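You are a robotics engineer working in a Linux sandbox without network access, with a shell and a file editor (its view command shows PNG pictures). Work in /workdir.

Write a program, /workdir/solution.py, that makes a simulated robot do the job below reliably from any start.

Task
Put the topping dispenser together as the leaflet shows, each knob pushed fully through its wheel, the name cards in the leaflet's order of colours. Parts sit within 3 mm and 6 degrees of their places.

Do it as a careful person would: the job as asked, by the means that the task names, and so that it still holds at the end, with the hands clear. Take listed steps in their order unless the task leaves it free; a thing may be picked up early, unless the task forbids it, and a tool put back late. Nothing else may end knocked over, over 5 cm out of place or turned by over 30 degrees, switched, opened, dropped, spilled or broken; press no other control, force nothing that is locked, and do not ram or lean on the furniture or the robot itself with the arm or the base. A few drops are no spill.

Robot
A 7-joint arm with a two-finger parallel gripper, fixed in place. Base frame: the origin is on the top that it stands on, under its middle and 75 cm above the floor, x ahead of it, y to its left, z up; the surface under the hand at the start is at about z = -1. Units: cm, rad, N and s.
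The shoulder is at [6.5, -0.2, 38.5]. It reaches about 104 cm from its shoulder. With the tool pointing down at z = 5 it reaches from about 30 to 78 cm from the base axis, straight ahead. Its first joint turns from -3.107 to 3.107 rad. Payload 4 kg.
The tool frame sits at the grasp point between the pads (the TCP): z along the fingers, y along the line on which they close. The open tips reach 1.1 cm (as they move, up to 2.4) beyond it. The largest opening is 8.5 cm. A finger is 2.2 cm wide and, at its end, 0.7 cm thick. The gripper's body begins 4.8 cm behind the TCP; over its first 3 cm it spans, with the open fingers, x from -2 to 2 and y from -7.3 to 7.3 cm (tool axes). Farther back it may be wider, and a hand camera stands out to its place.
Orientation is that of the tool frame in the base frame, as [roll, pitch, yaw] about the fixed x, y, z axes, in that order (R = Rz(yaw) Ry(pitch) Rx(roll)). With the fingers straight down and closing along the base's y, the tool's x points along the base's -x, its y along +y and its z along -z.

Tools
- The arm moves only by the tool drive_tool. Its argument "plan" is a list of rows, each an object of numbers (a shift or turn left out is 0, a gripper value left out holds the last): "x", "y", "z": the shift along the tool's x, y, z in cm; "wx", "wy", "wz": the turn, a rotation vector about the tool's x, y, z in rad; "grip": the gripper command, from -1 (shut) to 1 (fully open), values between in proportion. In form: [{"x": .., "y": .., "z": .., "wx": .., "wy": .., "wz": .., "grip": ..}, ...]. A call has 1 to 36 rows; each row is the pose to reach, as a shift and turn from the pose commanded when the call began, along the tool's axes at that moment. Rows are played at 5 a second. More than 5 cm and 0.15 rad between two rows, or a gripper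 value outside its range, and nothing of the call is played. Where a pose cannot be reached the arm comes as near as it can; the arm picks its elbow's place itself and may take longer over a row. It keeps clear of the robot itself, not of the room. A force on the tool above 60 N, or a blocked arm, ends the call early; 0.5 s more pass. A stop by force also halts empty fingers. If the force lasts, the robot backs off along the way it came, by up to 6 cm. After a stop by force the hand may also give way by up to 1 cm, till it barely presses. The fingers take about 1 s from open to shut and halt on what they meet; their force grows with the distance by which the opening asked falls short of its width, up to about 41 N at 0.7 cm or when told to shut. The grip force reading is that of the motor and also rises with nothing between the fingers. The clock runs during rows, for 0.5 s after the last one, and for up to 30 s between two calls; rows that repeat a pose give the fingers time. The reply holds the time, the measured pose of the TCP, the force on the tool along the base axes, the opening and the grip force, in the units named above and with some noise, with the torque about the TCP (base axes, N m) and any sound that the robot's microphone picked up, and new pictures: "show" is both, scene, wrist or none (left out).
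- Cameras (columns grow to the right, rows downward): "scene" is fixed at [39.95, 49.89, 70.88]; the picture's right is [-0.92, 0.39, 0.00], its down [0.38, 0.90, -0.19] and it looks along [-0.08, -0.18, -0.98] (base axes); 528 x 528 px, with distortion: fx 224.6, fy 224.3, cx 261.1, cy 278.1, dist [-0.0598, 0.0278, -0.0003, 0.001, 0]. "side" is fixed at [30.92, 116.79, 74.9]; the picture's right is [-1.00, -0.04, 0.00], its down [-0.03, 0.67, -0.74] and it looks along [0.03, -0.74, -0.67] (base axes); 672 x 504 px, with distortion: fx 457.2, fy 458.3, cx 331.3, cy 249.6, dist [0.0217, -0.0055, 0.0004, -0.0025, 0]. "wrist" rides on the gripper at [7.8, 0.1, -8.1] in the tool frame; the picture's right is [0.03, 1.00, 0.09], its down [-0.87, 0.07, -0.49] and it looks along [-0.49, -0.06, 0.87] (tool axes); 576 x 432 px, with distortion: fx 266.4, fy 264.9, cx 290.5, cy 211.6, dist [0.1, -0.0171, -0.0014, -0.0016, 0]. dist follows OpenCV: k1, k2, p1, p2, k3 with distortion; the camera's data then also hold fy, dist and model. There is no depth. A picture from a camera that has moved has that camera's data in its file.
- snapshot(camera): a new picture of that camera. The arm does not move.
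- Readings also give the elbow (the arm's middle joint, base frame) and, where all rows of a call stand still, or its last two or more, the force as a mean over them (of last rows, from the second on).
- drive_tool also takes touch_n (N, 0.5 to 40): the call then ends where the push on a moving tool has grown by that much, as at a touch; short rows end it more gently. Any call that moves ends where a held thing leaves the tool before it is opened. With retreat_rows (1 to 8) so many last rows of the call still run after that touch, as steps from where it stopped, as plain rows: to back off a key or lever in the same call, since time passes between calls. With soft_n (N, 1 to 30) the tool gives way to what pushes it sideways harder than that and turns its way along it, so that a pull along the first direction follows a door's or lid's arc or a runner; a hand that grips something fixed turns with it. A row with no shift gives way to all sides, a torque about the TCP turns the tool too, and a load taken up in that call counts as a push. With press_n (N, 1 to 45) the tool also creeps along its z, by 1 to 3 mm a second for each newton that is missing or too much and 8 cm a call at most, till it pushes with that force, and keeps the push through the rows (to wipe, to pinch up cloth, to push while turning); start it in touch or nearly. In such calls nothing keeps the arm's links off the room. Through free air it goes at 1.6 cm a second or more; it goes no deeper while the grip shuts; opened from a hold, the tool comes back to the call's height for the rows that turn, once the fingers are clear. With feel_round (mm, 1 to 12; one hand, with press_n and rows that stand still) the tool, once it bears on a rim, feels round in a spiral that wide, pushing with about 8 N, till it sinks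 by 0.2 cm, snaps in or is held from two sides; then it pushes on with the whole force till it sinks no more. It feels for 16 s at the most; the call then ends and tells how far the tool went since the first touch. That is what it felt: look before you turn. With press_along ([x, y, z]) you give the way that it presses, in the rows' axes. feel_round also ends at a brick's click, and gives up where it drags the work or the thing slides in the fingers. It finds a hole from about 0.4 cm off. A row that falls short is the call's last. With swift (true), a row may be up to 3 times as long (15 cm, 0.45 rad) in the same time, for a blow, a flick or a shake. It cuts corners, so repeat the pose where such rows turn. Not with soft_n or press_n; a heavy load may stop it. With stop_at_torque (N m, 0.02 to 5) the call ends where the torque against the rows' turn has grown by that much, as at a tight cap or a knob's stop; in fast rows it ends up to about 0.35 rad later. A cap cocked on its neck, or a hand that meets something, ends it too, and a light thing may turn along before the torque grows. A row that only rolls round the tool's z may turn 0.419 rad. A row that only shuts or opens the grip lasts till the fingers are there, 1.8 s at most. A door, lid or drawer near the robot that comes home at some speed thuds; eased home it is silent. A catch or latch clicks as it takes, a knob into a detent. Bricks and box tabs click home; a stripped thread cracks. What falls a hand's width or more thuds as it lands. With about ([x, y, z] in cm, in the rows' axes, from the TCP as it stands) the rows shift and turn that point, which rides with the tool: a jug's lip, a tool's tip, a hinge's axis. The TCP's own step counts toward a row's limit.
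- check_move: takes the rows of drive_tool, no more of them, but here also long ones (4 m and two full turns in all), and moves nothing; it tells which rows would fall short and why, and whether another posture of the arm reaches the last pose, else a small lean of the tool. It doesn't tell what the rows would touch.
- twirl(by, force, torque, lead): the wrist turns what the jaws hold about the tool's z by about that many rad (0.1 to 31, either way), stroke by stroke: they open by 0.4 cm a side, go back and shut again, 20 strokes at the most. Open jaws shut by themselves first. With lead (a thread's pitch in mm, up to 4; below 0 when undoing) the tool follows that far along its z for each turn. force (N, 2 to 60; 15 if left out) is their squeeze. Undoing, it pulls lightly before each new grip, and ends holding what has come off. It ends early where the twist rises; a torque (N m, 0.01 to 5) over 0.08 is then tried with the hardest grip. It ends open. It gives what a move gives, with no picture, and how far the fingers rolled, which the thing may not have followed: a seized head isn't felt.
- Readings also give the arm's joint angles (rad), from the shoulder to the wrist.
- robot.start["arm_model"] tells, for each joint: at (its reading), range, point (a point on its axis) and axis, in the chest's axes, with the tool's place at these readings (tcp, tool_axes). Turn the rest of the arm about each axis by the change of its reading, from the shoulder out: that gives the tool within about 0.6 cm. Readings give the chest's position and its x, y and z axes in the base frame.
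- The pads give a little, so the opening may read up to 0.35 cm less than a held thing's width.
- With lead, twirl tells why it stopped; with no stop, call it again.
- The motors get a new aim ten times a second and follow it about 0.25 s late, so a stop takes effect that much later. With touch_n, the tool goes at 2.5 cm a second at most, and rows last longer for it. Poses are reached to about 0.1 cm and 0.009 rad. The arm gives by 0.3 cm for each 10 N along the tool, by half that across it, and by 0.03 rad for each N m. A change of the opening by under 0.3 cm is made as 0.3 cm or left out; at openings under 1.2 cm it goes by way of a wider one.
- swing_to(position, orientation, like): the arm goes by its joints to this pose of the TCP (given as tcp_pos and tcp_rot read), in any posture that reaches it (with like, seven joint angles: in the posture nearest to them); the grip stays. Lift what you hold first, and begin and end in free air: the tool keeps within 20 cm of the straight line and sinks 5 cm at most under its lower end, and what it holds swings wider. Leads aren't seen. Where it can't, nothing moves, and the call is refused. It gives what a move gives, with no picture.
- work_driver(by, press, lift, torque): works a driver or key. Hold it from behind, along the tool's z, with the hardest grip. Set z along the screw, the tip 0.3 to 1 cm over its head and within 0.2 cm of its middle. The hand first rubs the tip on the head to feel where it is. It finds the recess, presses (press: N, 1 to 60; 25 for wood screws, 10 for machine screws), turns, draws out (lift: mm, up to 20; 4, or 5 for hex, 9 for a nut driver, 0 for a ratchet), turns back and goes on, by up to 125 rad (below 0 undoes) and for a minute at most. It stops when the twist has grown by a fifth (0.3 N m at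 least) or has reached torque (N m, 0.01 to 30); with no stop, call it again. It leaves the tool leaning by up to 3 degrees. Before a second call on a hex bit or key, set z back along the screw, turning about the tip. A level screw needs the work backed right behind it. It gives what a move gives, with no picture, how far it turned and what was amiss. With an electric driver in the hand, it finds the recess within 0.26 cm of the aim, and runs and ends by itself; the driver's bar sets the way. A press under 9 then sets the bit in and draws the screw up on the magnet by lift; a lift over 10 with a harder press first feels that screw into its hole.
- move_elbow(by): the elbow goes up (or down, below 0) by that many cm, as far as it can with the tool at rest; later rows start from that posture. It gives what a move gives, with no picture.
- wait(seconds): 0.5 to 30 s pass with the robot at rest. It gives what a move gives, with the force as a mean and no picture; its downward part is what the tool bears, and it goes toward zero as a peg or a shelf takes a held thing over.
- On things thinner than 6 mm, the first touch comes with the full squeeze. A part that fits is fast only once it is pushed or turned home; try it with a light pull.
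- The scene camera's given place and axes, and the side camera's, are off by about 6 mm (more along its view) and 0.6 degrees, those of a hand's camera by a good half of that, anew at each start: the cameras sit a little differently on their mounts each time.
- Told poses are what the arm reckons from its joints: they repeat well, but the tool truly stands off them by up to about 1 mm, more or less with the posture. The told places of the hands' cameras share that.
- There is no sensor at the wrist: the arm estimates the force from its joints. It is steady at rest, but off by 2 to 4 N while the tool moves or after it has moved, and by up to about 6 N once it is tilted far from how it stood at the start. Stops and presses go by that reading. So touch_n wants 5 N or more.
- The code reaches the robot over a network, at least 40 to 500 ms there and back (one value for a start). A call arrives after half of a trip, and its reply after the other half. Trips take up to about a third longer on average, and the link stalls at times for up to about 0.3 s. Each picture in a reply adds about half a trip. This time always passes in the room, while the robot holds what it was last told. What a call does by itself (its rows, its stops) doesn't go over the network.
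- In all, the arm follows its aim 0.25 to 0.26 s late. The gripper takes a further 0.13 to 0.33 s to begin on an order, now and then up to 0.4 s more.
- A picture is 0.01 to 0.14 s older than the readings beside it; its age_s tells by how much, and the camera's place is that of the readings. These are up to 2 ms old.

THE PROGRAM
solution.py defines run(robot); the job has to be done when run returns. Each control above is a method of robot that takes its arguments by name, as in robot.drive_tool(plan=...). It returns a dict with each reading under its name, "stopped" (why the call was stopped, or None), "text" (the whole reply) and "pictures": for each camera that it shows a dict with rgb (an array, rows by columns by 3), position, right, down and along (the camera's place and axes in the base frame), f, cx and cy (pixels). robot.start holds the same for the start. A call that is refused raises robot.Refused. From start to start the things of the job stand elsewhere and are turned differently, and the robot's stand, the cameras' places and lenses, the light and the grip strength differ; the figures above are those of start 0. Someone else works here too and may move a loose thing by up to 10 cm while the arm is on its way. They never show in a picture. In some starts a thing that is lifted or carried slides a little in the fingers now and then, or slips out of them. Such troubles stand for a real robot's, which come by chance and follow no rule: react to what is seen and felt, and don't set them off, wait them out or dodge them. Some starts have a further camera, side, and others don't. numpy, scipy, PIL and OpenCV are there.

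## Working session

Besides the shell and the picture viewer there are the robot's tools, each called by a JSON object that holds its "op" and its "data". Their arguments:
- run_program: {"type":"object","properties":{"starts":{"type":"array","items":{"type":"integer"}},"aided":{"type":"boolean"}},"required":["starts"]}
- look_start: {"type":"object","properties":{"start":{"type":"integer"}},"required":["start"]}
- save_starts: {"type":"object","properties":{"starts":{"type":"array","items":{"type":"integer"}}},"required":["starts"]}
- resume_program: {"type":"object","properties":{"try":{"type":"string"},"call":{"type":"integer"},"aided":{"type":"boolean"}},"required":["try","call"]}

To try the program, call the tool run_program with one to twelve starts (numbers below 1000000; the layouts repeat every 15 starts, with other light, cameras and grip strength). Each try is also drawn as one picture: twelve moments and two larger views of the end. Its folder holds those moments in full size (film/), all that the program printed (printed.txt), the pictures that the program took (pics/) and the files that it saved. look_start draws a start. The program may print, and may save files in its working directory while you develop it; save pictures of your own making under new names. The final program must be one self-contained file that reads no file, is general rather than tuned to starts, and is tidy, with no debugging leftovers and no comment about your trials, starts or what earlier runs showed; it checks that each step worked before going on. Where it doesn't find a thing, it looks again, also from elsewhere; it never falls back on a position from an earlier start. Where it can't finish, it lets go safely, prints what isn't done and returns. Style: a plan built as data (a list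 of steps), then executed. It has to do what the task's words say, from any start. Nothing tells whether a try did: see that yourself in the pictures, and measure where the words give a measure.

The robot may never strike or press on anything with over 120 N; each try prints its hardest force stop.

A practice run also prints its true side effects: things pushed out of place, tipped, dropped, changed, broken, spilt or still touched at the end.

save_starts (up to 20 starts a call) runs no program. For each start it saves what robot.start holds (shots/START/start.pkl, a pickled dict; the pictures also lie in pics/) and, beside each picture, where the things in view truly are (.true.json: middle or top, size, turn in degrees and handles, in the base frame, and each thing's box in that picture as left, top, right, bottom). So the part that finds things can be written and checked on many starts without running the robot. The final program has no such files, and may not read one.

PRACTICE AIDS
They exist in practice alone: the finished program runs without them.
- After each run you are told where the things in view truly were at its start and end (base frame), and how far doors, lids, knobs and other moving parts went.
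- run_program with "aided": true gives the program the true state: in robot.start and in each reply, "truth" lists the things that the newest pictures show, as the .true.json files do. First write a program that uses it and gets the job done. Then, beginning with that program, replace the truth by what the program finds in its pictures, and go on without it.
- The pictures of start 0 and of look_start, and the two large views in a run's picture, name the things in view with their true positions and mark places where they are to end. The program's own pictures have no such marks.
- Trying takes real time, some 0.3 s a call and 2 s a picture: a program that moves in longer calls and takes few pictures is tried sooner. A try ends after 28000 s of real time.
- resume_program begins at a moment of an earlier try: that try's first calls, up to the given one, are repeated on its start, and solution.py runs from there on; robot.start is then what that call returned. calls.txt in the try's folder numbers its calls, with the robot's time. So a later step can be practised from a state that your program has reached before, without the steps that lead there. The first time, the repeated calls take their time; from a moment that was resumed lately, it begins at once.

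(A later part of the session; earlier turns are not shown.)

```bash
cd /workdir; cat src/i_survey.py src/j_choice.py
```

```text
# ----------------------------------------------------------------------------------------------
# Looking round for the things
# ----------------------------------------------------------------------------------------------

WORK_AREA = (-52, 60), (-42, 24)  # in the stand's frame
ON_TABLE, ON_TRAY = [TRAY, CATCHER, LID, CHUTE, WHEEL, HOPPER], [*CARDS.values(), KNOB]


class Survey:
    def __init__(self, hand):
        self.hand, self.bench, self.views = hand, hand.bench, []

    def take_stock(self):
        bench = self.bench
        bench.headroom = 29.0
        self.find_stand()
        self.overlook(33, 42, -Z)
        self.calibrate()
        if not self.find([LEAFLET], lambda kind: [squares(bench.stand.pose, (-30, 66), (-6, 44), 14)]):
            raise Trouble("the leaflet wasn't found")
        bench.headroom = 13.0
        self.circle_stand()
        self.calibrate()
        self.find(ON_TABLE, self.anywhere)
        bench.headroom = 0.0
        for tray in bench.of(TRAY):
            for direction in ((0, 0.6, -1), (0, -0.4, -1)):
                self.glance(tray.middle, 26, along(tray.pose[:3, :3] @ direction))
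        for kind in ON_TRAY:
            for region in self.on_tray(kind):
                bench.search(kind, self.views, region, kind.count)
        self.look_everywhere()
        for part in bench.parts:
            if part.kind in ON_TABLE[1:]:
                bench.spots += [moved(part.pose, x * part.pose[:3, 0])[:2, 3] for x in (-9, 0, 9) if abs(x) < part.shape.high[0]]

    def look_again(self, spot):
        """Looks round a spot, and searches for whatever is missing or no longer where it was."""
        def near(kind):
            return self.on_tray(kind) + [squares(frame(spot), 12, 12, 14 if kind.shape.radius > 10 else 6, **self.fallen(kind))]

        bench, self.views, spot = self.bench, [], np.array([*spot[:2], self.bench.table])
        bench.headroom = 13.0
        for direction in ((0, 0, -1), (0.5, 0.3, -1), (-0.5, 0.3, -1), (0, -0.5, -1)):
            self.glance(spot, 34, along(bench.stand.pose[:3, :3] @ direction))
        for part in [part for part in bench.parts if part.kind in ON_TABLE + ON_TRAY and part.on is None]:
            others = [other for other in bench.parts if other is not part and other.kind is not TRAY]
            views = [view for view in self.views if view.share_seen(part.corners, others) > 0.9]
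            if len(views) > 1 and bench.settle(part, views, 0.02) < bench.SURE:
                bench.parts.remove(part)
        self.check_stand()
        self.search(ON_TABLE + ON_TRAY, near)
        bench.headroom = 0.0

    def look_everywhere(self):
        self.bench.headroom = 13.0
        self.find(ON_TABLE + ON_TRAY, self.however)
        self.bench.headroom = 0.0

    def check_stand(self):
        """Follows the stand, with all that is on it, if it has been moved."""
        bench, stand, before, everything = self.bench, self.bench.stand, self.bench.stand.pose, self.bench.parts
        views = [view for view in self.views if view.share_seen(stand.corners) > 0.6]
        if len(views) > 1 and bench.settle(stand, views, 0.01) < bench.SURE:
            bench.parts = [part for part in everything if stand not in (part, part.on)]
            found = bench.search(STAND, views, squares(before, 0, 0, 14, slacks=[(0.01, 0)]))
            stand.pose, bench.parts = found[0].pose if found else before, everything

    def glance(self, target, distance, dislike):
        with contextlib.suppress(Trouble):
            self.views.append(self.hand.look_at(target, distance, dislike))

    def overlook(self, spacing, distance, direction):
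        for spot in self.bench.tiles(*WORK_AREA, spacing):
            self.glance(spot, distance, along(self.bench.stand.pose[:3, :3] @ direction))

    def circle_stand(self):
        poses = []
        for bay in (0, 1, 1, 0, -1, -1):
            self.glance(apply(self.bench.stand.pose, (bay * 7, -2, 7)), 24, unlike(poses))
            poses.append(self.hand.arm.pose)

    def find_stand(self):
        """Sweeps high over the table till the stand shows."""
        bench, side = self.bench, math.copysign(1, self.hand.arm.pose[1, 3])
        region = squares(shift(34), 14, 42, 14, slacks=[(0.8, 0)])
        for bearing in (25, 60, -25, 0, -60, 90, -90):
            facing = frame(SHOULDER * (1, 1, 0)) @ turn(Z, side * bearing * DEG)
            self.hand.go(facing @ shift(46, 0, 40) @ turn(Z, side * 90 * DEG) @ turn(Y, -15 * DEG) @ POINTING_DOWN)
            self.views.append(self.hand.look())
            for stand in bench.search(STAND, self.views[-1:], region):
                self.glance(stand.middle, 42, along(-Z))
                if bench.settle(stand, self.views[-1:], 0.8, STAND.lookalikes) > 0.6:
                    bench.stand = stand
                    return bench.level()
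                bench.parts.remove(stand)
        raise Trouble("the stand wasn't found")

    def calibrate(self):
        """Finds the camera's error of mounting and the table's height from all views of the stand."""
        bench = self.bench
        beliefs = [Belief(bench.stand, 1.5, (0.02, 0.02, 3)), Belief(self.hand.camera, (0.3, 0.3, 0.6), 0.4)]
        for reaches in ((16, 12, 8, 5), (8, 4, 2.5, 2)):
            agreement = fit([(view, bench.stand) for view in self.views], beliefs, bench.parts, reaches)
        if agreement < bench.SURE:
            raise Trouble("the stand can't be made out")
        bench.level()

    def anywhere(self, kind, **how):
        return [squares(self.bench.stand.pose, *WORK_AREA, 14 if kind.shape.radius > 10 else 7, **how)]

    def on_tray(self, kind):
        y, z, slide = (-7, 2.25, 4.5) if kind is KNOB else (0, 0.4, 2)
        return [Region(apply(tray.pose, [(x, y, 0) for x in (-7.6, 0, 7.6)]), slide, [shift(z=z)], [tray])
                for tray in self.bench.of(TRAY) if kind in ON_TRAY]

    @staticmethod
    def fallen(kind):
        return dict(rests=kind.rests, slacks=[(0.05, 0), (0.4, 25 / kind.shape.radius)])

    def however(self, kind):
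        return self.on_tray(kind) + self.anywhere(kind, **self.fallen(kind))

    def search(self, kinds, where):
        """Searches the views for the missing things of some kinds. True if none is missing then."""
        for kind in kinds:
            for region in where(kind):
                if self.bench.missing(kind):
                    self.bench.search(kind, self.views, region, self.bench.missing(kind))
        return not any(map(self.bench.missing, kinds))

    def find(self, kinds, where):
        """Searches, and takes more views from elsewhere while things are missing."""
        for direction in ((0.3, 0.4, -1), (-0.3, -0.3, -1)):
            if self.search(kinds, where):
                return True
            self.overlook(25, 36, direction)
        return self.search(kinds, where)

    def read_colours(self):
        """The cards' colours in the leaflet's picture from above, from left to right."""
        def colour_at(x, y, half_width):
            patch = np.stack([*np.meshgrid(np.linspace(-half_width, half_width, 25) + x, np.linspace(-0.15, 0.15, 5) + y),
                              np.zeros((5, 25))], -1)
            return np.median(sample(view.rgb, view.project(apply(leaflet.pose @ LEAFLET_PAGE, patch))).mean(0), 0) + 1

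        leaflet, = self.bench.of(LEAFLET)
        for direction, distance in (((0, 0.6, -1), 22), ((0.3, 0.4, -1), 19), ((-0.3, 0.9, -1), 25), ((0, 0.2, -1), 30)):
            self.glance(apply(leaflet.pose @ LEAFLET_PAGE, LEAFLET_STRIPS[1]), distance,
                        along(leaflet.pose[:3, :3] @ direction))
            view = self.views[-1]
            self.bench.settle(leaflet, [view] + self.bench.best_views(self.views[:-1], leaflet.middle, 15, 2))
            grey = np.median([colour_at(x, y, 0.6) for x, y, _ in np.array(LEAFLET_STRIPS[:2]) + 2.8 * X], 0)
            hues = [hue(np.log(colour_at(x, y, 1.2) / grey)) for x, y, _ in LEAFLET_STRIPS]
            for order in itertools.permutations(CARD_COLOURS):
                if all(seen @ unit(hue(np.log(CARD_COLOURS[name]))) > max(0.75 * np.linalg.norm(seen), 0.04)
                       for seen, name in zip(hues, order)):
                    return order
        raise Trouble("the leaflet's order of colours can't be read")

# ----------------------------------------------------------------------------------------------
# Choosing a part, a grasp and a way round to put it
# ----------------------------------------------------------------------------------------------

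HOVER, LIFT, STANDOFF = 7.0, 2.5, 3.0
TO_FINGERTIPS = turn(Y, -33 * DEG)  # from the tool's z to the camera's line of sight to them


@dataclass(eq=False)
class Target:
    pose: np.ndarray  # where a part is let go
    way_out: np.ndarray  # from there to where it is just free
    final: bool = True  # False on the table
    twist: float = 0.0

    def offset(self, standoff):
        return self.way_out + standoff * unit(self.way_out)

    def tools(self, grasp, share):
        """The tool's pose there; with a twist, the two at a share of it, just before a finger grazes the host."""
        if not self.twist:
            return [self.pose @ grasp]
        return [self.pose @ shift(y=-1) @ turn(Y, side * share * self.twist) @ grasp for side in (-1, 1)]

    def effort(self, grasp):
        """How awkward a grasp is there. Part of the twist will do, at a cost."""
        return min(cost + max(effort(tool, self.offset(STANDOFF)) for tool in self.tools(grasp, share))
                   for share, cost in ((1, 0), (0.55, 5))[:1 + bool(self.twist)])


@dataclass
class Transfer:
    part: Part
    grasp: Grasp
    target: Target
    twin: np.ndarray
    cost: float


def backed(tool, cm=HOVER):
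    return tool @ shift(z=-cm)


def release_opening(width):
    return max(width + 0.7, 1.3)


def effort(tool, offset):
    """How awkward it is to be at a pose, to back off from it and to move from it by an offset."""
    if tilt(tool) > 62 * DEG:
        return math.inf
    grazing = max(tilt(tool @ TO_FINGERTIPS) - 50 * DEG, 0)
    return (3 * tilt(tool) ** 2 + 6 * grazing ** 2
            + max(strain(joints_for(pose)) for pose in (tool, backed(tool), moved(tool, offset))))


def crowding(tool, offset, opening, room):
    """How near the hand comes to things meanwhile."""
    gap = 0.8
    for pose in (tool, *(backed(tool, cm) for cm in (1, 2.5, 4.5, HOVER)), moved(tool, offset / 2), moved(tool, offset)):
        gap = room.hand_gap(pose, opening, gap)
        if gap < 0.08:
            return math.inf
    return 2 * (0.8 - gap) ** 2


class Chooser:
    """Weighs the ways to move one of some like parts."""

    def __init__(self, bench, parts):
        self.bench, self.parts, self.kind = bench, parts, parts[0].kind
        self.rooms, self.crowdings = {part: bench.room(part) for part in parts}, {}
        self.takes = [(grasp, part, effort(part.place @ grasp.pose, LIFT * Z)) for grasp in self.kind.grasps
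                      for part in parts]
        self.takes = [take for take in self.takes if take[2] < math.inf]

    def crowding(self, part, tool, offset, opening):
        key = part, (tool.round(3) + 0.0).tobytes(), opening
        if key not in self.crowdings:
            self.crowdings[key] = crowding(tool, offset, opening, self.rooms[part])
        return self.crowdings[key]

    def options(self, target):
        for grasp, takes in itertools.groupby(self.takes, key=lambda take: take[0]):
            if not (grasp.cost and target.final):
                puts = [(twin, target.effort(twin @ grasp.pose)) for twin in self.kind.twins]
                for (_, part, take), (twin, put) in itertools.product(takes, puts):
                    if put < math.inf:
                        turning = 0.5 * apart(part.place, target.pose @ twin)[1]
                        yield Transfer(part, grasp, target, twin, grasp.cost + take + put + turning)

    def transfer(self, target):
        """The easiest way to bring a part to a target in one grasp, or None."""
        best = None
        for option in sorted(self.options(target), key=lambda option: option.cost):
            if best and option.cost > best.cost:
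                break
            part, grasp = option.part, option.grasp
            option.cost += self.crowding(part, part.place @ grasp.pose, LIFT * Z, grasp.opening)
            if option.cost < math.inf:
                puts = target.tools(option.twin @ grasp.pose, 0.55)
                option.cost += (max(self.crowding(part, put, target.offset(STANDOFF), release_opening(grasp.width)) for put in puts)
                                + 0.03 * np.abs(joints_for(part.place @ grasp.pose) - joints_for(puts[0])).max())
            if option.cost < (best.cost if best else math.inf):
                best = option
        return best

    def detour(self, suits, rests):
        """A way to lay a part on the table so that it suits, or else on a face from which it can be turned so."""
        for rest in rests:
            for stop in itertools.islice(table_places(self.bench, self.kind, rest), 48):
                if rest is not rests[0] or suits(Part(self.kind, stop.pose)):
                    transfer = self.transfer(stop)
                    if transfer:
                        return transfer
        return None


def table_places(bench, kind, attitude):
    """Free places on the table for a part in an attitude, the handiest first."""
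    room, attitude = bench.room(), lying(kind.shape, attitude)[0]
    attitude = moved(attitude, -apply(attitude, kind.shape.middle) * (1, 1, 0))
    spots = [frame((*spot, bench.table)) for spot in bench.spots]
    for spot in sorted(spots, key=lambda spot: abs(math.hypot(*spot[:2, 3]) - 50) - 4 * room.gap(
            moved(spot @ attitude, 6 * Z), kind.hull, 6)):
        for yaw in (0, 45, -45, 90, -90, 135, -135, 180):
            pose = spot @ turn(Z, heading(bench.stand.pose) + yaw * DEG) @ attitude
            if Room(bench.parts, -math.inf).gap(pose, kind.hull) > 1:
                yield Target(pose, 0.3 * Z, final=False)
```

```bash
cd /workdir; cat src/k_job.py src/l_run.py
```

```text
# ----------------------------------------------------------------------------------------------
# Fitting one part
# ----------------------------------------------------------------------------------------------

@dataclass(frozen=True)
class Step:
    kind: Kind
    bay: int = None  # without a bay, the parts of the kind are only laid within reach
    needs: tuple = ()  # the kinds that have to be in its bay before it

    def __str__(self):
        return self.kind.name + {None: "s within reach", -1: " (left)", 0: " (middle)", 1: " (right)"}[self.bay]


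PROBES = [(0, 0), (0, 0), (1, 0), (-1, 0), (0, 1), (0, -1), (1.5, 1), (-1.5, -1), (1.5, -1), (-1.5, 1)]
STROKES = np.tile([1, 2, 3, 2, 1, 0, -1, -2, -3, -2, -1, 0], 2) / 3


class Fitter:
    def __init__(self, hand):
        self.hand, self.arm, self.bench = hand, hand.arm, hand.bench

    def advance(self, step):
        """Does the next thing that a step needs. True once it is seen to be done."""
        if step.bay is None:
            return self.free_up(step.kind)
        part = self.bench.fitted(step.kind, step.bay)
        if part is None:
            self.fetch(step)
        elif self.sits(step, part):
            return True
        elif step.kind.twist:
            self.push_on(step, part)
        elif step.kind.pushes:
            self.push_home(step, part)
        else:
            self.release(part)
            raise Trouble("it doesn't sit in its place")
        return False

    def fetch(self, step):
        """Takes a part and puts it in, or lays it down so that it can be."""
        loose, target = self.bench.loose(step.kind), self.target(step)
        if not loose:
            raise Trouble("it wasn't found")
        in_the_way = [part for part in loose if part.corners[:, 2].min() > self.bench.table + 5]
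        chooser = Chooser(self.bench, in_the_way or loose)
        transfer = chooser.transfer(target) or chooser.detour(lambda part: Chooser(self.bench, [part]).transfer(target),
                                                              step.kind.rests)
        if transfer is None:
            raise Trouble("no grasp brings it there")
        self.take(transfer)
        if not transfer.target.final:
            return self.lay_down(transfer.target.pose @ transfer.twin)
        self.bring(step, transfer.twin)
        (self.work_in if step.kind.twist else self.insert)(step, transfer.twin)
        self.let_go(step)
        if step.kind.pushes:
            self.push_home(step, transfer.part)

    def free_up(self, kind):
        """Lays down elsewhere a part that the arm couldn't reach past the hoppers. True if there is none."""
        def reachable(part):
            return Chooser(self.bench.built_up(), [part]).transfer(Target(part.place, 0.3 * Z))

        for part in self.bench.loose(kind):
            transfer = not reachable(part) and Chooser(self.bench, [part]).detour(reachable, kind.rests[:1])
            if transfer:
                self.take(transfer)
                self.lay_down(transfer.target.pose @ transfer.twin)
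                return False
        return True

    def look_into(self, step):
        """Sees whether a lost part has dropped into its place."""
        part = Part(step.kind, self.bench.seat(step.kind, step.bay))
        self.bench.add(part, step.bay)
        if not self.sits(step, part):
            self.bench.parts.remove(part)

    def target(self, step):
        seat = self.bench.seat(step.kind, step.bay)
        return Target(seat @ frame(step.kind.short), seat[:3, :3] @ step.kind.way_in, twist=step.kind.twist)

    def tool_for(self, step, twin, standoff=None):
        """The tool pose that has the held part at its target, or free of its host by a standoff."""
        target = self.target(step)
        offset = 0 if standoff is None else target.offset(standoff)
        return moved(target.pose @ twin @ inverse(self.hand.held.pose), offset)

    @staticmethod
    def release(part):
        part.ride(None)
        part.bay = None

    # Seeing

    def see_held(self, view):
        """Finds how the held part sits between the fingers: much as before, or slid down and swung round."""
        def belief(aside, down, degrees):
            return Belief(part, (aside, 0.03, down), (0.4, degrees, 0.4), pads)

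        part, before, others = self.hand.held, self.hand.held.pose, self.bench.parts
        sinking = unit(-view.riders[0].pose[2, :3] * (1, 0, 1))
        pads = frame(1.3 * Z, np.c_[np.cross(Y, sinking), Y, sinking])
        slid, guesses = belief(0.1, 0.3, 10), []
        outcomes = [(refit([view], belief(0.08, 0.015, 2), others, 10), part.pose)]
        if outcomes[0][0] < 0.6 or apart(inverse(before), inverse(part.pose))[0] > 0.08:
            for swing, slide in itertools.product(range(-24, 25, 6), (0.1, 0.7)):
                part.pose = pads @ shift(z=slide) @ turn(Y, swing * DEG) @ inverse(pads) @ before
                guesses.append((seek([view], belief(0.2, 0.3, 3), others, 24), part.pose))
            for _, part.pose in ranked(guesses)[:4]:
                seek([view], belief(0.1, 0.15, 2), others, 10)
                outcomes.append((fit([(view, part)], [slid], others) - 0.06, part.pose))
        agreement, part.pose = ranked(outcomes)[0]
        if agreement < 0.3:
            part.pose = before
            raise Trouble("it can't be made out between the fingers")
        return agreement

    def see_stand(self, views):
        bench, stand, before = self.bench, self.bench.stand, self.bench.stand.pose
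        stand.pose = frame((*before[:2, 3], bench.table)) @ turn(Z, heading(before))
        agreement = refit(views, Belief(stand, (0.2, 0.2, 0.01), (0.05, 0.05, 0.7)), bench.parts)
        if agreement < 0.35:
            stand.pose = before
            if sum(len(Outline(view, stand, bench.parts).points) for view in views) > 100:
                raise Trouble("the stand isn't where it was")
        return agreement

    def see_host(self, views, step):
        """Finds the stand, and the part on it that takes the step's."""
        agreement, host = self.see_stand(views), self.bench.host(step.kind, step.bay)
        if host is not self.bench.stand:
            self.bench.snug(host)
            belief = Belief(host, (0.1, 0.1, 0.01), (0.15, 0.15, 1.5))
            agreement = refit(views, belief, self.bench.parts, 8)
            if agreement < self.bench.SURE:
                host.pose = belief.pose
        return agreement

    def see_both(self, step):
        view = self.hand.look()
        self.see_held(view)
        return self.see_host([view], step)

    def see_wheel(self, views, wheel):
        """How well a fitted wheel shows, and how far it has spun on its axle."""
        outcomes = []
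        for spin in range(-24, 25, 12):
            self.bench.reseat(wheel, (0, 0, 0, 0, spin * DEG, 0))
            outcomes.append((refit(views, Belief(wheel, (0.02, 0.1, 0.02), (0.5, 5, 0.5)), self.bench.parts), wheel.pose))
        agreement, wheel.pose = ranked(outcomes)[0]
        return agreement, wrapped(self.bench.off_seat(wheel)[4], 60 * DEG)

    def measure(self, step, part, views):
        """How well a part that was put in shows, and its shift and turn off its seat."""
        bench, outcomes = self.bench, []
        self.see_host(views, step)
        if part.kind is WHEEL:
            self.see_wheel(views, part)
        elif part.kind is not KNOB:
            bench.reseat(part)
        start = part.pose
        for short, cm, degrees in ((0, 0.08, 1), (0.4, 0.25, 4), (0.9, 0.3, 5)):
            part.pose = moved(start, short * unit(np.array(step.kind.way_in, float)))
            belief = Belief(part, (cm, cm, cm / 2), degrees, part.pose @ frame(part.shape.middle))
            outcomes.append((refit(views, belief, bench.parts) - 0.04 * bool(short), part.pose))
        agreement, part.pose = ranked(outcomes)[0]
        return agreement, bench.off_seat(part)

    def shows_seated(self, step, part, views):
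        agreement, off = self.measure(step, part, views)
        leaning = np.linalg.norm(off[3:] * (1, step.kind not in (WHEEL, KNOB), 1))
        return (agreement > 0.4 and off[:3] @ unit(np.array(step.kind.way_in, float)) < 0.22
                and np.linalg.norm(off[:3]) < 0.35 and leaning < 4.5 * DEG)

    def sits(self, step, part):
        """Whether a part is seen in its place, from two sides at least."""
        views, poses, start = [self.hand.look()], [self.arm.pose], part.pose
        for side in (0, 1, -1):
            direction = self.bench.stand.pose[:3, :3] @ (side + 0.9 * bool(step.kind.twist and not side), 1, -0.8)
            part.pose = start
            views.append(self.hand.look_at(part.middle, 22, unlike(poses, direction)))
            poses.append(self.arm.pose)
            if self.shows_seated(step, part, views):
                return True
        return False

    # Taking and letting go

    def grip(self, part, grasp):
        arm, hand, bench = self.arm, self.hand, self.bench
        arm.set_opening(grasp.opening)
        planned = part.place @ grasp.pose
        hand.go(backed(planned))
        agreement = bench.settle(part, [hand.look()], 0.015)
        tool = part.place @ grasp.pose
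        cm, rad = apart(planned, tool)
        bench.parts.remove(part)
        if agreement < bench.SURE or cm > 0.7 or rad > 0.15:
            raise Trouble("it isn't where it was")
        if arm.follow([backed(tool, HOVER - 1.5), tool], touch_n=9):
            arm.close_on(grasp.width, part.kind.squeeze)
        if not arm.holding:
            self.withdraw(grasp.opening)
            raise Trouble("the fingers didn't close on it")
        part.pose, hand.held = inverse(nudged(grasp.pose, difference(tool, arm.pose) * (1, 0, 1, 0, 1, 0))), part

    def take(self, transfer):
        self.grip(transfer.part, transfer.grasp)
        self.arm.follow([moved(self.arm.aim, LIFT * Z)], 0.8, rest=1)
        self.see_held(self.hand.look())

    def withdraw(self, opening):
        self.arm.set_opening(opening)
        self.arm.follow([backed(self.arm.aim, cm) for cm in (1, 2.5, HOVER)], 2.5, rest=1)

    def let_go(self, step=None):
        """Leaves the held part where it is: on the table, or as the part of a step."""
        part, self.hand.held = self.hand.held, None
        part.pose, part.on = self.arm.pose @ part.pose, None
        self.bench.add(part, step and step.bay)
        self.withdraw(self.arm.opening + 0.35 if step and step.kind.twist else release_opening(self.arm.opening))

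    def lay_down(self, pose):
        tool = pose @ inverse(self.hand.held.pose)
        self.hand.go(moved(tool, STANDOFF * Z))
        with contextlib.suppress(Trouble):
            self.see_held(self.hand.look())
        tool = pose @ inverse(self.hand.held.pose)
        self.arm.follow([moved(tool, Z), tool], 0.4, touch_n=8)
        self.let_go()

    def put_aside(self):
        """Lays the held part on a free place of the table, the usual way up if that can be done."""
        part, room = self.hand.held, self.bench.room()
        for rest in (*part.kind.rests, self.arm.pose @ part.pose):
            for target in table_places(self.bench, part.kind, rest):
                for twin in sorted(part.kind.twins, key=lambda twin: tilt(rest @ twin @ inverse(part.pose))):
                    tool, offset = target.pose @ twin @ inverse(part.pose), target.offset(STANDOFF)
                    if effort(tool, offset) < math.inf and crowding(tool, offset, self.arm.opening + 1, room) < math.inf:
                        return self.lay_down(target.pose @ twin)
        raise Trouble("there is no place to lay it down")

    # Putting in

    def bring(self, step, twin):
        """Carries the held part to just before its place, and lines it up there by sight."""
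        hand, arm = self.hand, self.arm
        hand.go(self.tool_for(step, twin, STANDOFF), lambda: self.see_stand([hand.look()]))
        for _ in range(3):
            self.see_both(step)
            tool = self.tool_for(step, twin, step.kind.standoff)
            cm, rad = apart(arm.pose, tool)
            if cm < 0.15 and rad < 0.02:
                break
            if effort(tool, 0) == math.inf or self.bench.room().hand_gap(tool, arm.opening) < -0.1:
                raise Trouble("it has slid too far in the fingers")
            if not arm.follow([self.tool_for(step, twin, STANDOFF), tool], rest=1, touch_n=9):
                arm.follow([self.tool_for(step, twin, STANDOFF)], rest=1)
            arm.sync()

    def insert(self, step, twin):
        """Leads the part in; where it meets a rim, it looks again and tries a little to one side."""
        arm, inward = self.arm, -unit(self.target(step).way_out)
        aside = unit(np.cross(inward, arm.pose[:3, 0]))
        for probe in 1.3 * step.kind.play * np.array(PROBES) @ (np.cross(inward, aside), aside):
            entry, end = (moved(self.tool_for(step, twin, standoff), probe) for standoff in (0.4, None))
            arm.follow([entry], 1, rest=1)
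            arm.follow([end], 0.2, touch_n=8)
            if apart(arm.pose, end)[0] < 0.3:
                return
            arm.follow([entry, self.tool_for(step, twin, step.kind.standoff)], 0.5, rest=1)
            arm.sync()
            self.see_both(step)
        raise Trouble("it didn't go in")

    def work_in(self, step, twin):
        """Sets a knob's tip into the hole, sees that the chute hasn't given way to it, and drives it home."""
        for _ in range(3):
            before = self.target(step).pose
            self.arm.follow([self.tool_for(step, twin, -0.45)], 0.15, rest=1)
            if self.see_both(step) > self.bench.SURE and apart(before, self.target(step).pose)[0] < 0.2:
                return self.drive_home(step, twin)
            self.arm.follow([self.tool_for(step, twin, 0.8)], 0.15, rest=1)
            self.see_both(step)
            self.arm.follow([self.tool_for(step, twin, 0.5)], rest=1)
        raise Trouble("its tip didn't find the hole")

    def drive_home(self, step, twin):
        """Pushes a knob through its tight holes, turning it to and fro so that a light push is enough.

        The arm's give tells the push. The knob bears down in proportion, or the push would tip the chute.
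        """
        def tool(depth, angle, down=0.0):
            return seat @ shift(0, depth, -down) @ turn(Y, angle) @ grasp

        def reached():
            return difference(seat, self.arm.pose @ inverse(grasp))[1]

        def free(angle):
            return strain(joints_for(tool(-1, angle))) < math.inf and room.hand_gap(tool(-1, angle), self.arm.opening) > 0.05

        seat, grasp, room = self.bench.seat(KNOB, step.bay), twin @ inverse(self.hand.held.pose), self.bench.room()
        ends = [[0, *itertools.takewhile(free, np.linspace(0, side * KNOB.twist, 12)[1:])][-1] for side in (-1, 1)]
        strokes = np.interp(STROKES, (-1, 0, 1), (ends[0], 0, ends[1]))
        depth, give, stalls = reached(), 0.0, 0
        while stalls < 6:
            most = 0.6 + 0.06 * stalls + clamp(-depth, 0, 0.25)
            aims = depth + np.linspace(give, min(give + 0.5, most), len(STROKES))
            self.arm.follow([tool(aim, stroke, 0.05 + 0.45 * give) for aim, stroke in zip(aims, strokes)])
            gain, depth = reached() - depth, reached()
            give = aims[-1] - depth
            self.note_push(depth, give)
            stalls += gain < 0.06
            if depth > 0.6 or gain < 0.06 and give > 0.45 and depth > -0.05:
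                break
        self.line_up_wheel(step, lambda angle: tool(depth + 0.05, angle), ends)

    def note_push(self, depth, give):
        pass

    def line_up_wheel(self, step, tool, ends):
        """Turns the held knob till two vanes of its wheel stand equally high again."""
        wheel, angle = self.bench.fitted(WHEEL, step.bay), 0.0
        for _ in range(4):
            self.arm.follow([tool(angle)], 0.2, rest=1)
            view = self.hand.look()
            with contextlib.suppress(Trouble):
                self.see_host([view], step)
            agreement, off = self.see_wheel([view], wheel)
            self.note_push(agreement, off / DEG)
            if agreement < self.bench.SURE or abs(off) < 2.5 * DEG:
                break
            angle = clamp(angle - off, *ends)
        self.arm.follow([tool(angle - clamp(angle, -4 * DEG, 4 * DEG))])

    def push_on(self, step, knob):
        """Takes hold of a knob that is part way in, and drives it further."""
        self.release(knob)
        target = Target(knob.place, self.target(step).way_out)
        transfer = Chooser(self.bench, [knob]).transfer(target)
        if transfer is None:
            raise Trouble("it can't be taken hold of again")
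        twin = nearest_twin(KNOB, self.target(step).pose, knob.place)
        self.grip(knob, transfer.grasp)
        self.drive_home(step, twin)
        self.let_go(step)

    def push_home(self, step, part):
        """Pushes a part the rest of the way with the shut fingers."""
        arm, room, seat = self.arm, self.bench.room(part), self.bench.seat(step.kind, step.bay)
        arm.set_opening(0)
        back = seat[:3, 1] * (step.kind.short[1] - 1.0)
        poke = min(step.kind.pushes, key=lambda poke: effort(seat @ poke, back) + crowding(seat @ poke, back, 0, room)
                   + 0.05 * np.abs(joints_for(seat @ poke) - arm.joints).max())
        self.hand.go(backed(moved(seat @ poke, back), 3))
        self.see_stand([self.hand.look()])
        seat = self.bench.seat(step.kind, step.bay)
        arm.follow([moved(seat @ poke, back)], touch_n=9)
        arm.follow([seat @ shift(y=0.08) @ poke], 0.25, touch_n=9)
        self.bench.reseat(part, difference(seat, arm.pose @ inverse(poke)) * (0, 1, 0, 0, 0, 0))
        clear = moved(arm.pose, -seat[:3, 1])
        arm.follow([clear, backed(clear, 5)], 2.5, rest=1)

# ----------------------------------------------------------------------------------------------
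# The job
# ----------------------------------------------------------------------------------------------

TRIES = 12


def make_plan(colours):
    """The leaflet's steps in its order; then the outer parts once more, to see that they still sit."""
    chutes, wheels, knobs, hoppers, lids = ([Step(kind, bay, STACK[:k]) for bay in BAYS] for k, kind in enumerate(STACK))
    catcher, cards = Step(CATCHER, 0), [Step(CARDS[colour], bay) for bay, colour in zip(BAYS, colours)]
    return [catcher, Step(LID), *chutes, *wheels, *knobs, Step(HOPPER), *hoppers, *lids, *cards, catcher, *knobs, *lids]


class Job:
    def __init__(self, robot):
        self.bench = Bench()
        self.hand = Hand(robot, self.bench)
        self.survey, self.fitter = Survey(self.hand), Fitter(self.hand)

    def carry_out(self, step):
        """Works at a step till it is seen to be done. Returns None, or why it isn't."""
        if not all(self.bench.fitted(kind, step.bay) for kind in step.needs):
            return "an earlier part is missing"
        troubles = ["it doesn't sit in its place"]
        for _ in range(TRIES):
            try:
                self.empty_hand()
                if self.fitter.advance(step):
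                    return None
            except Trouble as trouble:
                troubles.append(str(trouble))
                self.recover(step)
                if troubles.count(str(trouble)) > (1 if self.bench.missing(step.kind) else 3):
                    break
        return troubles[-1]

    def empty_hand(self):
        if self.hand.arm.holding:
            self.fitter.put_aside()
        self.hand.held = None

    def recover(self, step):
        """Frees the hand and sees how things stand where the trouble was."""
        spot = self.hand.arm.pose[:3, 3]
        for _ in range(2):
            with contextlib.suppress(Trouble):
                self.empty_hand()
                self.survey.look_again(spot)
                if self.bench.missing(step.kind) and step.bay in BAYS and not self.bench.fitted(step.kind, step.bay):
                    self.fitter.look_into(step)
                return self.survey.look_everywhere()

    def finish(self):
        """Leaves the hand empty and high above everything."""
        with contextlib.suppress(Trouble):
            self.empty_hand()
            pose = self.hand.arm.pose
            self.hand.go(within_reach(moved(pose, Z * max(36 - pose[2, 3], 0))))


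def run(robot):
    job = Job(robot)
    try:
        job.survey.take_stock()
        plan = make_plan(job.survey.read_colours())
    except Trouble as trouble:
        plan = []
        print(f"Nothing is done: {trouble}.")
    reasons = {step: job.carry_out(step) for step in plan}
    job.finish()
    for step, reason in reasons.items():
        if reason:
            print(f"Not done: {step}: {reason}.")
```

View /workdir/v/a.png

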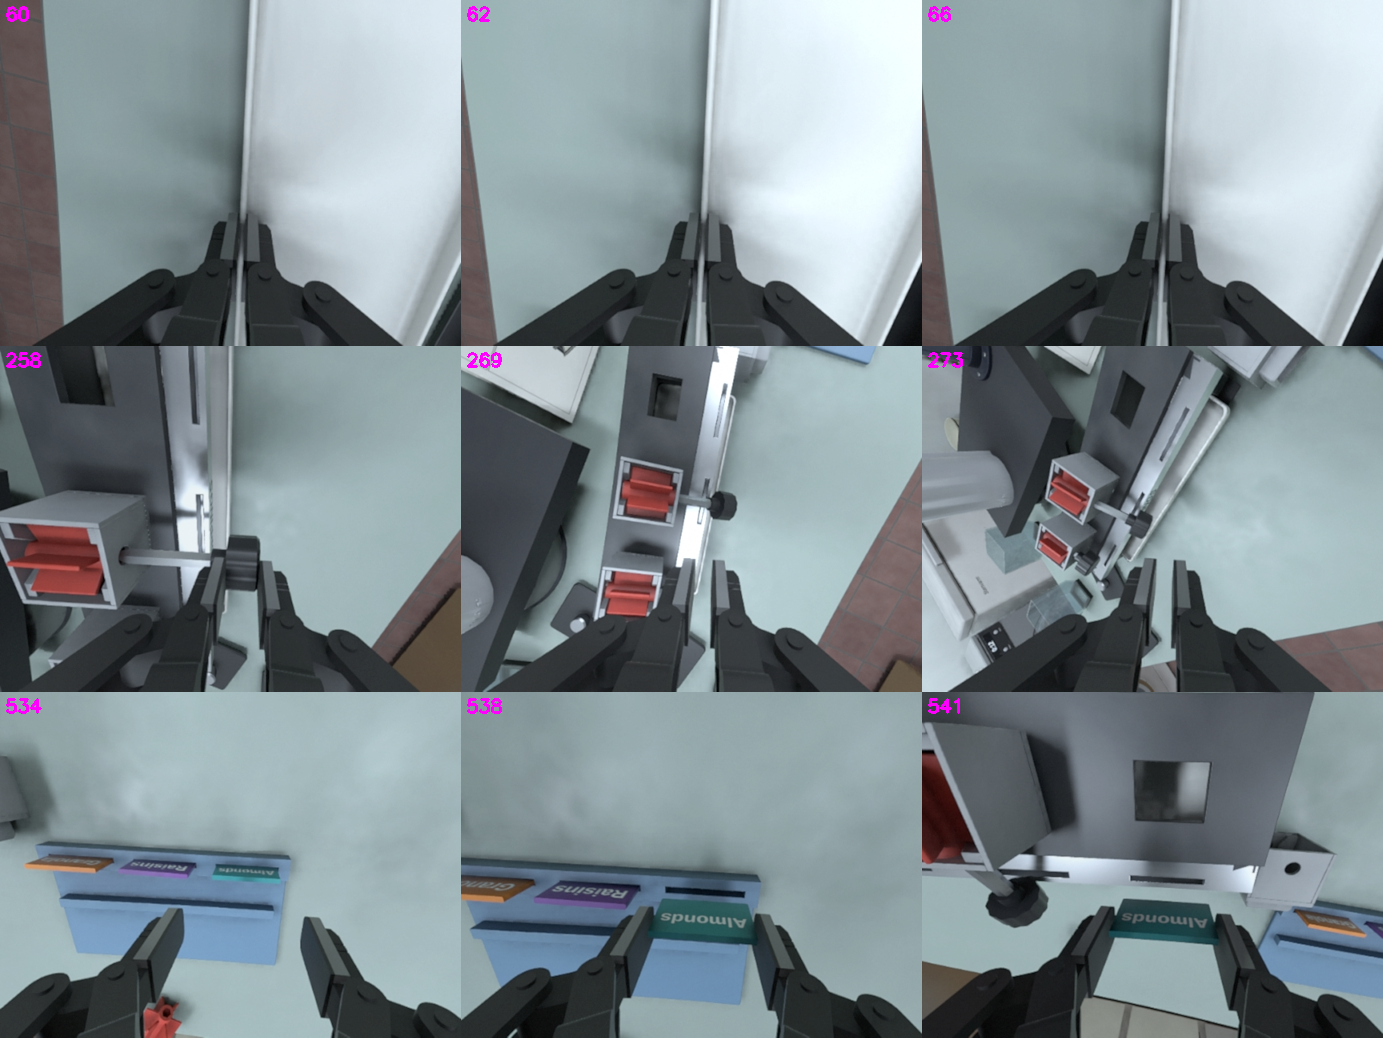

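```bash
cd /workdir; cat dev/lib.py dev/harness.py dev/mk.py dev/res.py dev/ln.sh; ls runs | tail -20
```

```text
import os
for _k in ("OMP_NUM_THREADS","OPENBLAS_NUM_THREADS"): os.environ[_k]="1"
import glob,pickle,json,sys,os
from PIL import Image
_src=''.join(open(f).read() for f in sorted(glob.glob('/workdir/src/*.py')))
import hashlib
_f=f'/tmp/src_{hashlib.md5(_src.encode()).hexdigest()[:4]}.py'; open(_f,'w').write(_src)
exec(compile(_src,_f,'exec'))
np.set_printoptions(precision=3,suppress=True,linewidth=170)
def tool_of(o): return frame(o['tcp_pos'],Rotation.from_euler('xyz',o['tcp_rot']).as_matrix())
def pkv(run,n,cam):
    f=glob.glob(f'/workdir/runs/{run}*/m_{n:02d}_*.pkl')[0]
    o=pickle.load(open(f,'rb'))
    v=View(list(o['pictures'].values())[0],cam,[Body(Shape(fingers(o['gripper_width']),0.25),tool_of(o))]); v.o=o; v.name=f.split('/')[-1]
    return v
def overlay(view,bodies,others=(),sc=2,crop=True,gamma=0.8):
    im=cv2.resize(view.rgb,None,fx=sc,fy=sc,interpolation=cv2.INTER_CUBIC); im=(255*(im/255.)**gamma).astype(np.uint8)
    allp=[]
    for b in bodies:
        o=Outline(view,b,others,most=2000)
        if not len(o.points): continue
        o.search(2.5); r=o.residuals()[0]; px=o.locate()[1]; allp.append(px)
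        for p,s,m in zip(px,o.strength,r):
            col=(255,0,0) if s==0 else (0,255,0) if abs(m)<0.7 else (255,255,0)
            q=(p+0.5)*sc-0.5
            cv2.circle(im,(int(round(q[0])),int(round(q[1]))),1,col,-1)
    if crop and allp:
        a=np.vstack(allp); lo=np.maximum(a.min(0)-25,0)*sc; hi=(a.max(0)+25)*sc
        im=im[int(lo[1]):int(hi[1]),int(lo[0]):int(hi[0])]
    return np.ascontiguousarray(im)
def mont(ims,cols,sc,out):
    ims=[cv2.resize(i,None,fx=sc,fy=sc,interpolation=cv2.INTER_CUBIC if sc>1 else cv2.INTER_AREA) if sc!=1 else i for i in ims]
    rows=[ims[i:i+cols] for i in range(0,len(ims),cols)]
    W=np.zeros((sum(max(i.shape[0] for i in r) for r in rows),max(sum(i.shape[1] for i in r) for r in rows),3),np.uint8); y=0
    for r in rows:
        x=0
        for i in r: W[y:y+i.shape[0],x:x+i.shape[1]]=i; x+=i.shape[1]
        y+=max(i.shape[0] for i in r)
    Image.fromarray(W).save('/workdir/v/'+out)
def plane(v,pose,ax,at,ur,vr,s=40,grid=1.0,gamma=0.7):
    """view rectified on the plane axis ax = at of pose; first other axis to the right, second upward"""
    a=np.arange(ur[0],ur[1],1/s);b=np.arange(vr[1],vr[0],-1/s)
    A,B=np.meshgrid(a,b); P=np.insert(np.stack([A,B],-1),ax,at,axis=-1)
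    uv=v.project(apply(pose,P)).astype(np.float32)
    im=cv2.remap(v.rgb,uv[...,0],uv[...,1],cv2.INTER_CUBIC); im=(255*(im/255.)**gamma).astype(np.uint8)
    xs=np.arange(np.ceil(ur[0]/grid)*grid,ur[1],grid); ys=np.arange(np.ceil(vr[0]/grid)*grid,vr[1],grid)
    for x in xs:
        for y in ys:
            cv2.drawMarker(im,(int(round((x-ur[0])*s)),int(round((vr[1]-y)*s))),(255,0,255) if abs(x)<1e-6 or abs(y)<1e-6 else (255,255,0),cv2.MARKER_CROSS,5,1)
        cv2.putText(im,f'{x:g}',(int((x-ur[0])*s)-4,12),0,0.4,(255,0,0),1)
    for y in ys: cv2.putText(im,f'{y:g}',(1,int((vr[1]-y)*s)+4),0,0.4,(255,0,0),1)
    return im
def edge_report(sight,others=(),reach=4,minn=6):
    """per straight edge: the 2-dof offset that the views ask for"""
    G={}
    for v,b in sight:
        o=Outline(v,b,others,most=5000)
        if not len(o.points): continue
        o.search(reach); r,J,_=o.residuals()
        for p,t,s,m,j in zip(o.points,o.tangents,o.strength,r,J):
            if s<0.3: continue
            t=t*np.sign(t[np.abs(t).argmax()]); base=p-t*(p@t)
            G.setdefault((tuple(t.round(2)+0.),tuple(base.round(2)+0.)),[]).append((m,*j[:3]))
    for k,L in sorted(G.items()):
        if len(L)<minn: continue
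        L=np.array(L); w=np.ones(len(L))
        for _ in range(6):
            N=L[:,1:].T@(L[:,1:]*w[:,None])+np.eye(3)*4; d=np.linalg.solve(N,L[:,1:].T@(L[:,0]*w)); w=1/(1+((L[:,0]-L[:,1:]@d)/0.5)**2)
        print(np.array(k[0]),np.array(k[1]),'n',len(L),'->',(np.array(k[1])+d).round(2),'sd',np.sqrt(np.diag(np.linalg.inv(N))).round(2))
def rest(x,y,z,yaw): return shift(x,y,z)@turn(Z,yaw*DEG)
def truth(s):
    T={}
    for f in glob.glob(f'/workdir/shots/{s%15}/pics/*.true.json'):
        for t in json.load(open(f))['things']: T[(t['name'],tuple(t['centre']))]=t
    return list(T.values())
def true_stand(s):
    t=[t for t in truth(s) if 'stand' in t['name']][0]
    return rest(t['centre'][0],t['centre'][1],t['foot_top_z'][0],t['yaw'])@shift(0,1.3,0)

KINDS={k.name:k for k in [STAND,TRAY,LEAFLET,CATCHER,CHUTE,WHEEL,KNOB,HOPPER,LID,ROBOT,*CARDS.values()]}
class Proxy:
    """records the calls"""
    def __init__(s,robot,n=0): s.r=robot; s.start=robot.start; s.Refused=robot.Refused; s.n=n; s.log=open('log.txt','w',buffering=1); s.rec=open('rec.pkl','wb'); s.dump('start',{},robot.start); s.t=0
    def dump(s,name,kw,o):
        if 'wrist' in o.get('pictures',{}): os.makedirs('mine',exist_ok=True); cv2.imwrite(f'mine/{s.n:03d}.png',np.asarray(o['pictures']['wrist']['rgb'],np.uint8)[...,::-1],[cv2.IMWRITE_PNG_COMPRESSION,1])
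        o=dict(o); o['pictures']={c:{k:v for k,v in p.items() if k!='rgb'} for c,p in o.get('pictures',{}).items()}
        pickle.dump((s.n,name,kw,o),s.rec); s.rec.flush()
    def say(s,*a): print(f'[{s.n} {s.t:.0f}s]',*a,file=s.log)
    def __getattr__(s,name):
        def call(**kw):
            o=getattr(s.r,name)(**kw); s.n+=1; s.dump(name,kw,o); s.t=o.get('time',s.t)
            if name!='snapshot':
                s.say('   ',name,len(kw.get('plan',[])),{k:v for k,v in kw.items() if k!='plan'} or '',np.round(o['tcp_pos'],2),'F',o['force'],'w',o['gripper_width'],o['grip_force'],o['stopped'] or '')
            return o
        return call
def records(run):
    d=glob.glob(f'/workdir/runs/{run}*')[0]; f=open(d+'/rec.pkl','rb'); R={}
    while True:
        try: n,name,kw,o=pickle.load(f)
        except EOFError: return d,R
        R[n]=(name,kw,o)
def picture(d,R,n):
    p=dict(R[n][2]['pictures']['wrist']); p['rgb']=np.array(Image.open(f'{d}/mine/{n:03d}.png').convert('RGB')); return p
def all_views(run,cam,mount=None):
    d,R=records(run); V={}; w=8.5
    if mount is None: mount=inverse(tool_of(R[0][2]))@told_pose(R[0][2]['pictures']['wrist'])
    for n,(name,kw,o) in R.items():
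        w=o.get('gripper_width',w)
        if name=='snapshot':
            p=picture(d,R,n); V[n]=View(p,cam,[Body(finger_shape(round(w,1)),told_pose(p)@inverse(mount))]); V[n].n=n
    return V
def calibrated(run):
    s=int(run.split('start')[1]); cam=Camera(); B=Bench(); V=all_views(run,cam); vs=list(V.values())[:22]
    B.stand=Part(STAND,true_stand(s)); B.parts.append(B.stand)
    bel=[Belief(B.stand,1.5,(0.02,0.02,3)),Belief(cam,(0.3,0.3,0.6),0.4)]
    for r in ((16,12,8,5),(8,4,2.5,2)): a=fit([(v,B.stand) for v in vs],bel,B.parts,r)
    B.level(); return s,cam,B,V
def true_parts(s,kind,table):
    z={'wheel':2.05,'knob':2.25,'card':0.4}.get(kind.name.split()[-1],0)
    return [Part(kind,rest(*t['centre'][:2],table+z,t['yaw'])) for t in truth(s) if t['name'].endswith(kind.name.split()[-1])]
from lib import *
import lib,traceback,time
R=None
def fmt(d): return ' '.join(f'{x:.2f}' for x in d[:3])+' / '+' '.join(f'{x/DEG:.1f}' for x in d[3:])
def name(t): return getattr(getattr(t,'kind',None),'name',type(t).__name__)
def save_state(h,tag,**extra):
    B=h.bench
    pickle.dump(dict(parts=[(p.kind.name,p.pose,p.bay,p.on is not None) for p in B.parts],table=B.table,spots=B.spots,cam=h.camera.pose,mount=h.mount,grip=h.arm.grip,
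        reply={k:v for k,v in h.arm.reply.items() if k!='pictures'},held=h.held and (h.held.kind.name,h.held.pose),**extra),open(f'mine/{tag}.pkl','wb'))
def load_state(f,robot=None):
    S=pickle.load(open(f,'rb')); B=Bench(); B.parts=[Part(KINDS[n],p) for n,p,_,_ in S['parts']]; B.table=S['table']; B.spots=S.get('spots',[])
    B.stand=(B.of(STAND)+[None])[0]
    for p,(_,_,bay,on) in zip(B.parts,S['parts']): p.bay=bay; p.on=B.stand if on else None
    h=Hand.__new__(Hand); h.bench=B; h.camera=Camera(); h.camera.pose=S['cam']; h.mount=S['mount']; h.held=S['held'] and Part(KINDS[S['held'][0]],S['held'][1])
    h.arm=Arm.__new__(Arm); h.arm.robot=robot; h.arm.grip=S['grip']; h.arm.holding=False; h.arm.note(dict(S['reply'],stopped=None))
    h.arm.holding=bool(h.held)
    return h,S
def instrument(r):
    def wrap(cls,m,after):
        f=getattr(cls,m)
        def g(self,*a,**k):
            post=after(self,*a)
            try: out=f(self,*a,**k)
            except Trouble as t:
                if not getattr(t,'said',0):
                    r.say('TROUBLE in',m,str(t)); t.said=1
                if m=='advance': print(f'[{r.n}] {a[0]}: {t}')
                raise
            if callable(post): post(out)
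            return out
        setattr(cls,m,g)
    def keep():
        if os.path.exists(f'mine/{r.n:03d}.png'): save_state(r.hand,f'{r.n:03d}')
    def held(s,v,*a):
        p=s.hand.held.pose
        return lambda o:(r.say('  held',o and round(o,2),fmt(difference(inverse(s.hand.held.pose),inverse(p)))),keep())
    def stand(s,v):
        a=s.bench.stand.pose
        return lambda o:(r.say('  stand',round(o,2),fmt(difference(a,s.bench.stand.pose))),keep())
    def host(s,v,step):
        h=s.bench.host(step.kind,step.bay); b=h.pose
        if h is not s.bench.stand: return lambda o:(r.say('  host',round(o,2),fmt(difference(b,h.pose))),keep())
    def settle(s,part,views,*a):
        p=part.pose
        if part in s.parts: return lambda o:(r.say('  settle',part.kind.name,round(o,2),fmt(difference(p,part.pose))),keep())
    wrap(Fitter,'see_held',held); wrap(Fitter,'see_host',host); wrap(Fitter,'see_stand',stand); wrap(Bench,'settle',settle)
    wrap(Fitter,'measure',lambda s,step,*a:lambda o:(r.say('  measure',step,round(o[0],2),fmt(o[1])),keep()))
    wrap(Fitter,'grip',lambda s,p,g:r.say(' take',p.kind.name,p.place[:3,3].round(1),'tilt',round(tilt(p.place@g.pose)/DEG),'w',g.width))
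    def ins(s,step,twin,*a):
        tool=s.tool_for(step,twin); r.say(' insert tilt',round(tilt(tool)/DEG),tool[:3,3].round(2)); seat=s.bench.seat(step.kind,step.bay); n=r.n
        return lambda o:r.say(' inserted',step,'probes',(r.n-n+2)//4,((s.arm.pose[:3,3]-tool[:3,3])@seat[:3,:3]).round(2))
    wrap(Fitter,'insert',ins); wrap(Fitter,'lay_down',lambda s,p:r.say(' lay_down',p[:3,3].round(1)))
    wrap(Fitter,'note_push',lambda s,a,b:r.say(f'  push {a:.2f} {b:.2f}',np.round(np.array(s.arm.reply['force'])@s.bench.stand.pose[:3,:3],0)))
    wrap(Bench,'search',lambda s,k,*a:lambda o:r.say(' search',k.name,[(p.middle.round(0).tolist(),np.round(getattr(p,'merit',0),2).tolist()) for p in o],f'cpu {time.process_time():.0f}'))
    for c,m in ((Hand,'go'),(Hand,'look_at'),(Fitter,'advance'),(Fitter,'put_aside')): wrap(c,m,lambda *a:None)
    wrap(Survey,'look_again',lambda s,p:(r.say(' look_again',p.round(1)),save_state(s.hand,f'again{r.n}',n=r.n,colours=r.colours)))
    wrap(Survey,'read_colours',lambda s:lambda o:(setattr(r,'colours',o),r.say(o)))
    def step(s,st):
        k=r.k=make_plan(r.colours).index(st,r.__dict__.get('k',0)); r.say('STEP',k,st,time.strftime('%H:%M:%S')); save_state(s.hand,f'step{k}',colours=r.colours,n=r.n)
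    wrap(Job,'carry_out',step); wrap(Job,'finish',lambda s:(r.say('FINISH'),save_state(s.hand,'step99',colours=r.colours,n=r.n)))
    wrap(Hand,'look',lambda s:lambda o:(setattr(r,'hand',s),keep()))
def job_from(h):
    j=Job.__new__(Job); j.bench,j.hand,j.survey,j.fitter=h.bench,h,Survey(h),Fitter(h); return j
def scene_at(run,n):
    """the view of call n, with the state after its fits"""
    d,R=records(run); h,S=load_state(f'{d}/mine/{n:03d}.pkl'); p=picture(d,R,n)
    v=View(p,h.camera,[Body(finger_shape(round(h.arm.opening,1)),told_pose(p)@inverse(h.mount))]); v.n=n
    if h.held: h.held.on=v.riders[0]
    return h,v
def show(run,ns,cols=3,sc=0.9,out='a.png',zoom=1,raw=False):
    ims=[]
    for n in ns:
        r=run
        if isinstance(n,tuple): r,n=n
        h,v=scene_at(r,n); P=h.bench.parts+[h.held]*bool(h.held)
        im=overlay(v,[] if raw else [p for p in P if p.kind not in (ROBOT,LEAFLET)],P,sc=zoom,crop=False)
        if zoom>1:
            c=np.int32(v.project(apply(v.riders[0].pose,(0,0,4)))*zoom); x,y=np.clip(c-(288,216),0,np.array(im.shape[1::-1])-(576,432)); im=np.ascontiguousarray(im[y:y+432,x:x+576])
        cv2.putText(im,f'{r} {n}',(5,20),0,0.6,(255,0,255),2); ims.append(im)
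    mont(ims,cols,sc,out)
def crops(run,ns,box,sc=2,cols=3,out='a.png',gamma=0.8):
    d,R=records(run); ims=[]
    for n in ns:
        im=np.ascontiguousarray(picture(d,R,n)['rgb'][box[1]:box[3],box[0]:box[2]]); im=cv2.resize(im,None,fx=sc,fy=sc,interpolation=cv2.INTER_CUBIC); im=(255*(im/255.)**gamma).astype(np.uint8); cv2.putText(im,f'{n}',(5,20),0,0.6,(255,0,255),2); ims.append(im)
    mont(ims,cols,1,out)
def wire(v,pieces,pose=np.eye(4),im=None,col=(255,0,255),gamma=0.6):
    if im is None: im=np.ascontiguousarray((255*(v.rgb/255.)**gamma).astype(np.uint8))
    for pc in pieces:
        for a,b in pc.edges():
            q=v.project(apply(pose,np.linspace(a,b,40))); ok=v.shows(q,-50)
            for i in range(39):
                if ok[i] and ok[i+1]: cv2.line(im,tuple(np.int32(q[i]+.5)),tuple(np.int32(q[i+1]+.5)),col,1)
    return im
"""mk.py [kinds to skip,..|survey] : instrumented full run"""
import sys
skip=sys.argv[1].split(',') if len(sys.argv)>1 else []
open('/workdir/solution.py','w').write(f'''import sys
sys.path.insert(0,'/workdir/dev')
from harness import *
def run(robot):
  r=Proxy(robot); r.colours=None; instrument(r); skip={skip}; f=Job.carry_out
  if skip: Job.carry_out=lambda s,st: None if st.kind.name.split()[-1] in skip else f(s,st)
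  if 'knob' in skip:
    mp=lib.make_plan; import harness
    lib.make_plan=harness.make_plan=lambda c:[Step(s.kind,s.bay,s.needs[:2]) for s in mp(c)]
  if 'survey' in skip: lib.make_plan=lambda c:[]
  try: lib.run(r)
  except Exception as e:
    r.say(traceback.format_exc()); print(repr(e))
''')
import sys,pickle
run,k=sys.argv[1],int(sys.argv[2]); end=int(sys.argv[3]) if len(sys.argv)>3 else 99; tag=sys.argv[4] if len(sys.argv)>4 else f'step{k}'
n=pickle.load(open(f'/workdir/runs/{run}/mine/{tag}.pkl','rb'))['n']; print('call',n)
open('/workdir/solution.py','w').write(f'''import sys
sys.path.insert(0,'/workdir/dev')
from harness import *
def run(robot):
  r=Proxy(robot,{n}); h,S=load_state('/workdir/runs/{run}/mine/{tag}.pkl',r); r.hand=h; instrument(r); j=job_from(h); r.colours=S['colours']
  try:
    if {'again' in tag}: j.recover(make_plan(r.colours)[{k}])
    for step in make_plan(r.colours)[{k}:{end}]:
        why=j.carry_out(step)
        if why: print('NOT DONE',step,why)
    j.finish()
  except Exception as e:
    r.say(traceback.format_exc()); print(repr(e))
''')
#!/bin/bash
# ln.sh run from to  (call numbers)
awk -v a="$2" -v b="$3" '{n=substr($1,2)+0} n>=a && n<=b' /workdir/runs/$1/log.txt | if [ -z "$ALL" ]; then grep -v "swing_to.*[0-9] *$" | awk '!/drive_tool/ || /touch_n|press_n|soft_n|stopped|left/'; else cat; fi | sed "s/{'position.*} //; s/the force on the tool changed by as much.*/TOUCH/; s/drive_tool//; s/{'touch_n': \([0-9]*\)}/t\1/; s/-0\.00/0/g; s/0\.00/0/g; s/-0\.0 /0 /g; s/ 0\.0 / 0 /g; s/ [0-9]*s\]//; s/  */ /g" | cut -c1-${W:-150}
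020_start7
021_start7
022_start7
023_start7
024_start7
025_start7
026_start7
027_start7
028_start7
029_start7
030_start0
030_start1
031_start32
031_start33
031_start34
031_start35
031_start36
031_start37
032_start39
032_start44
```

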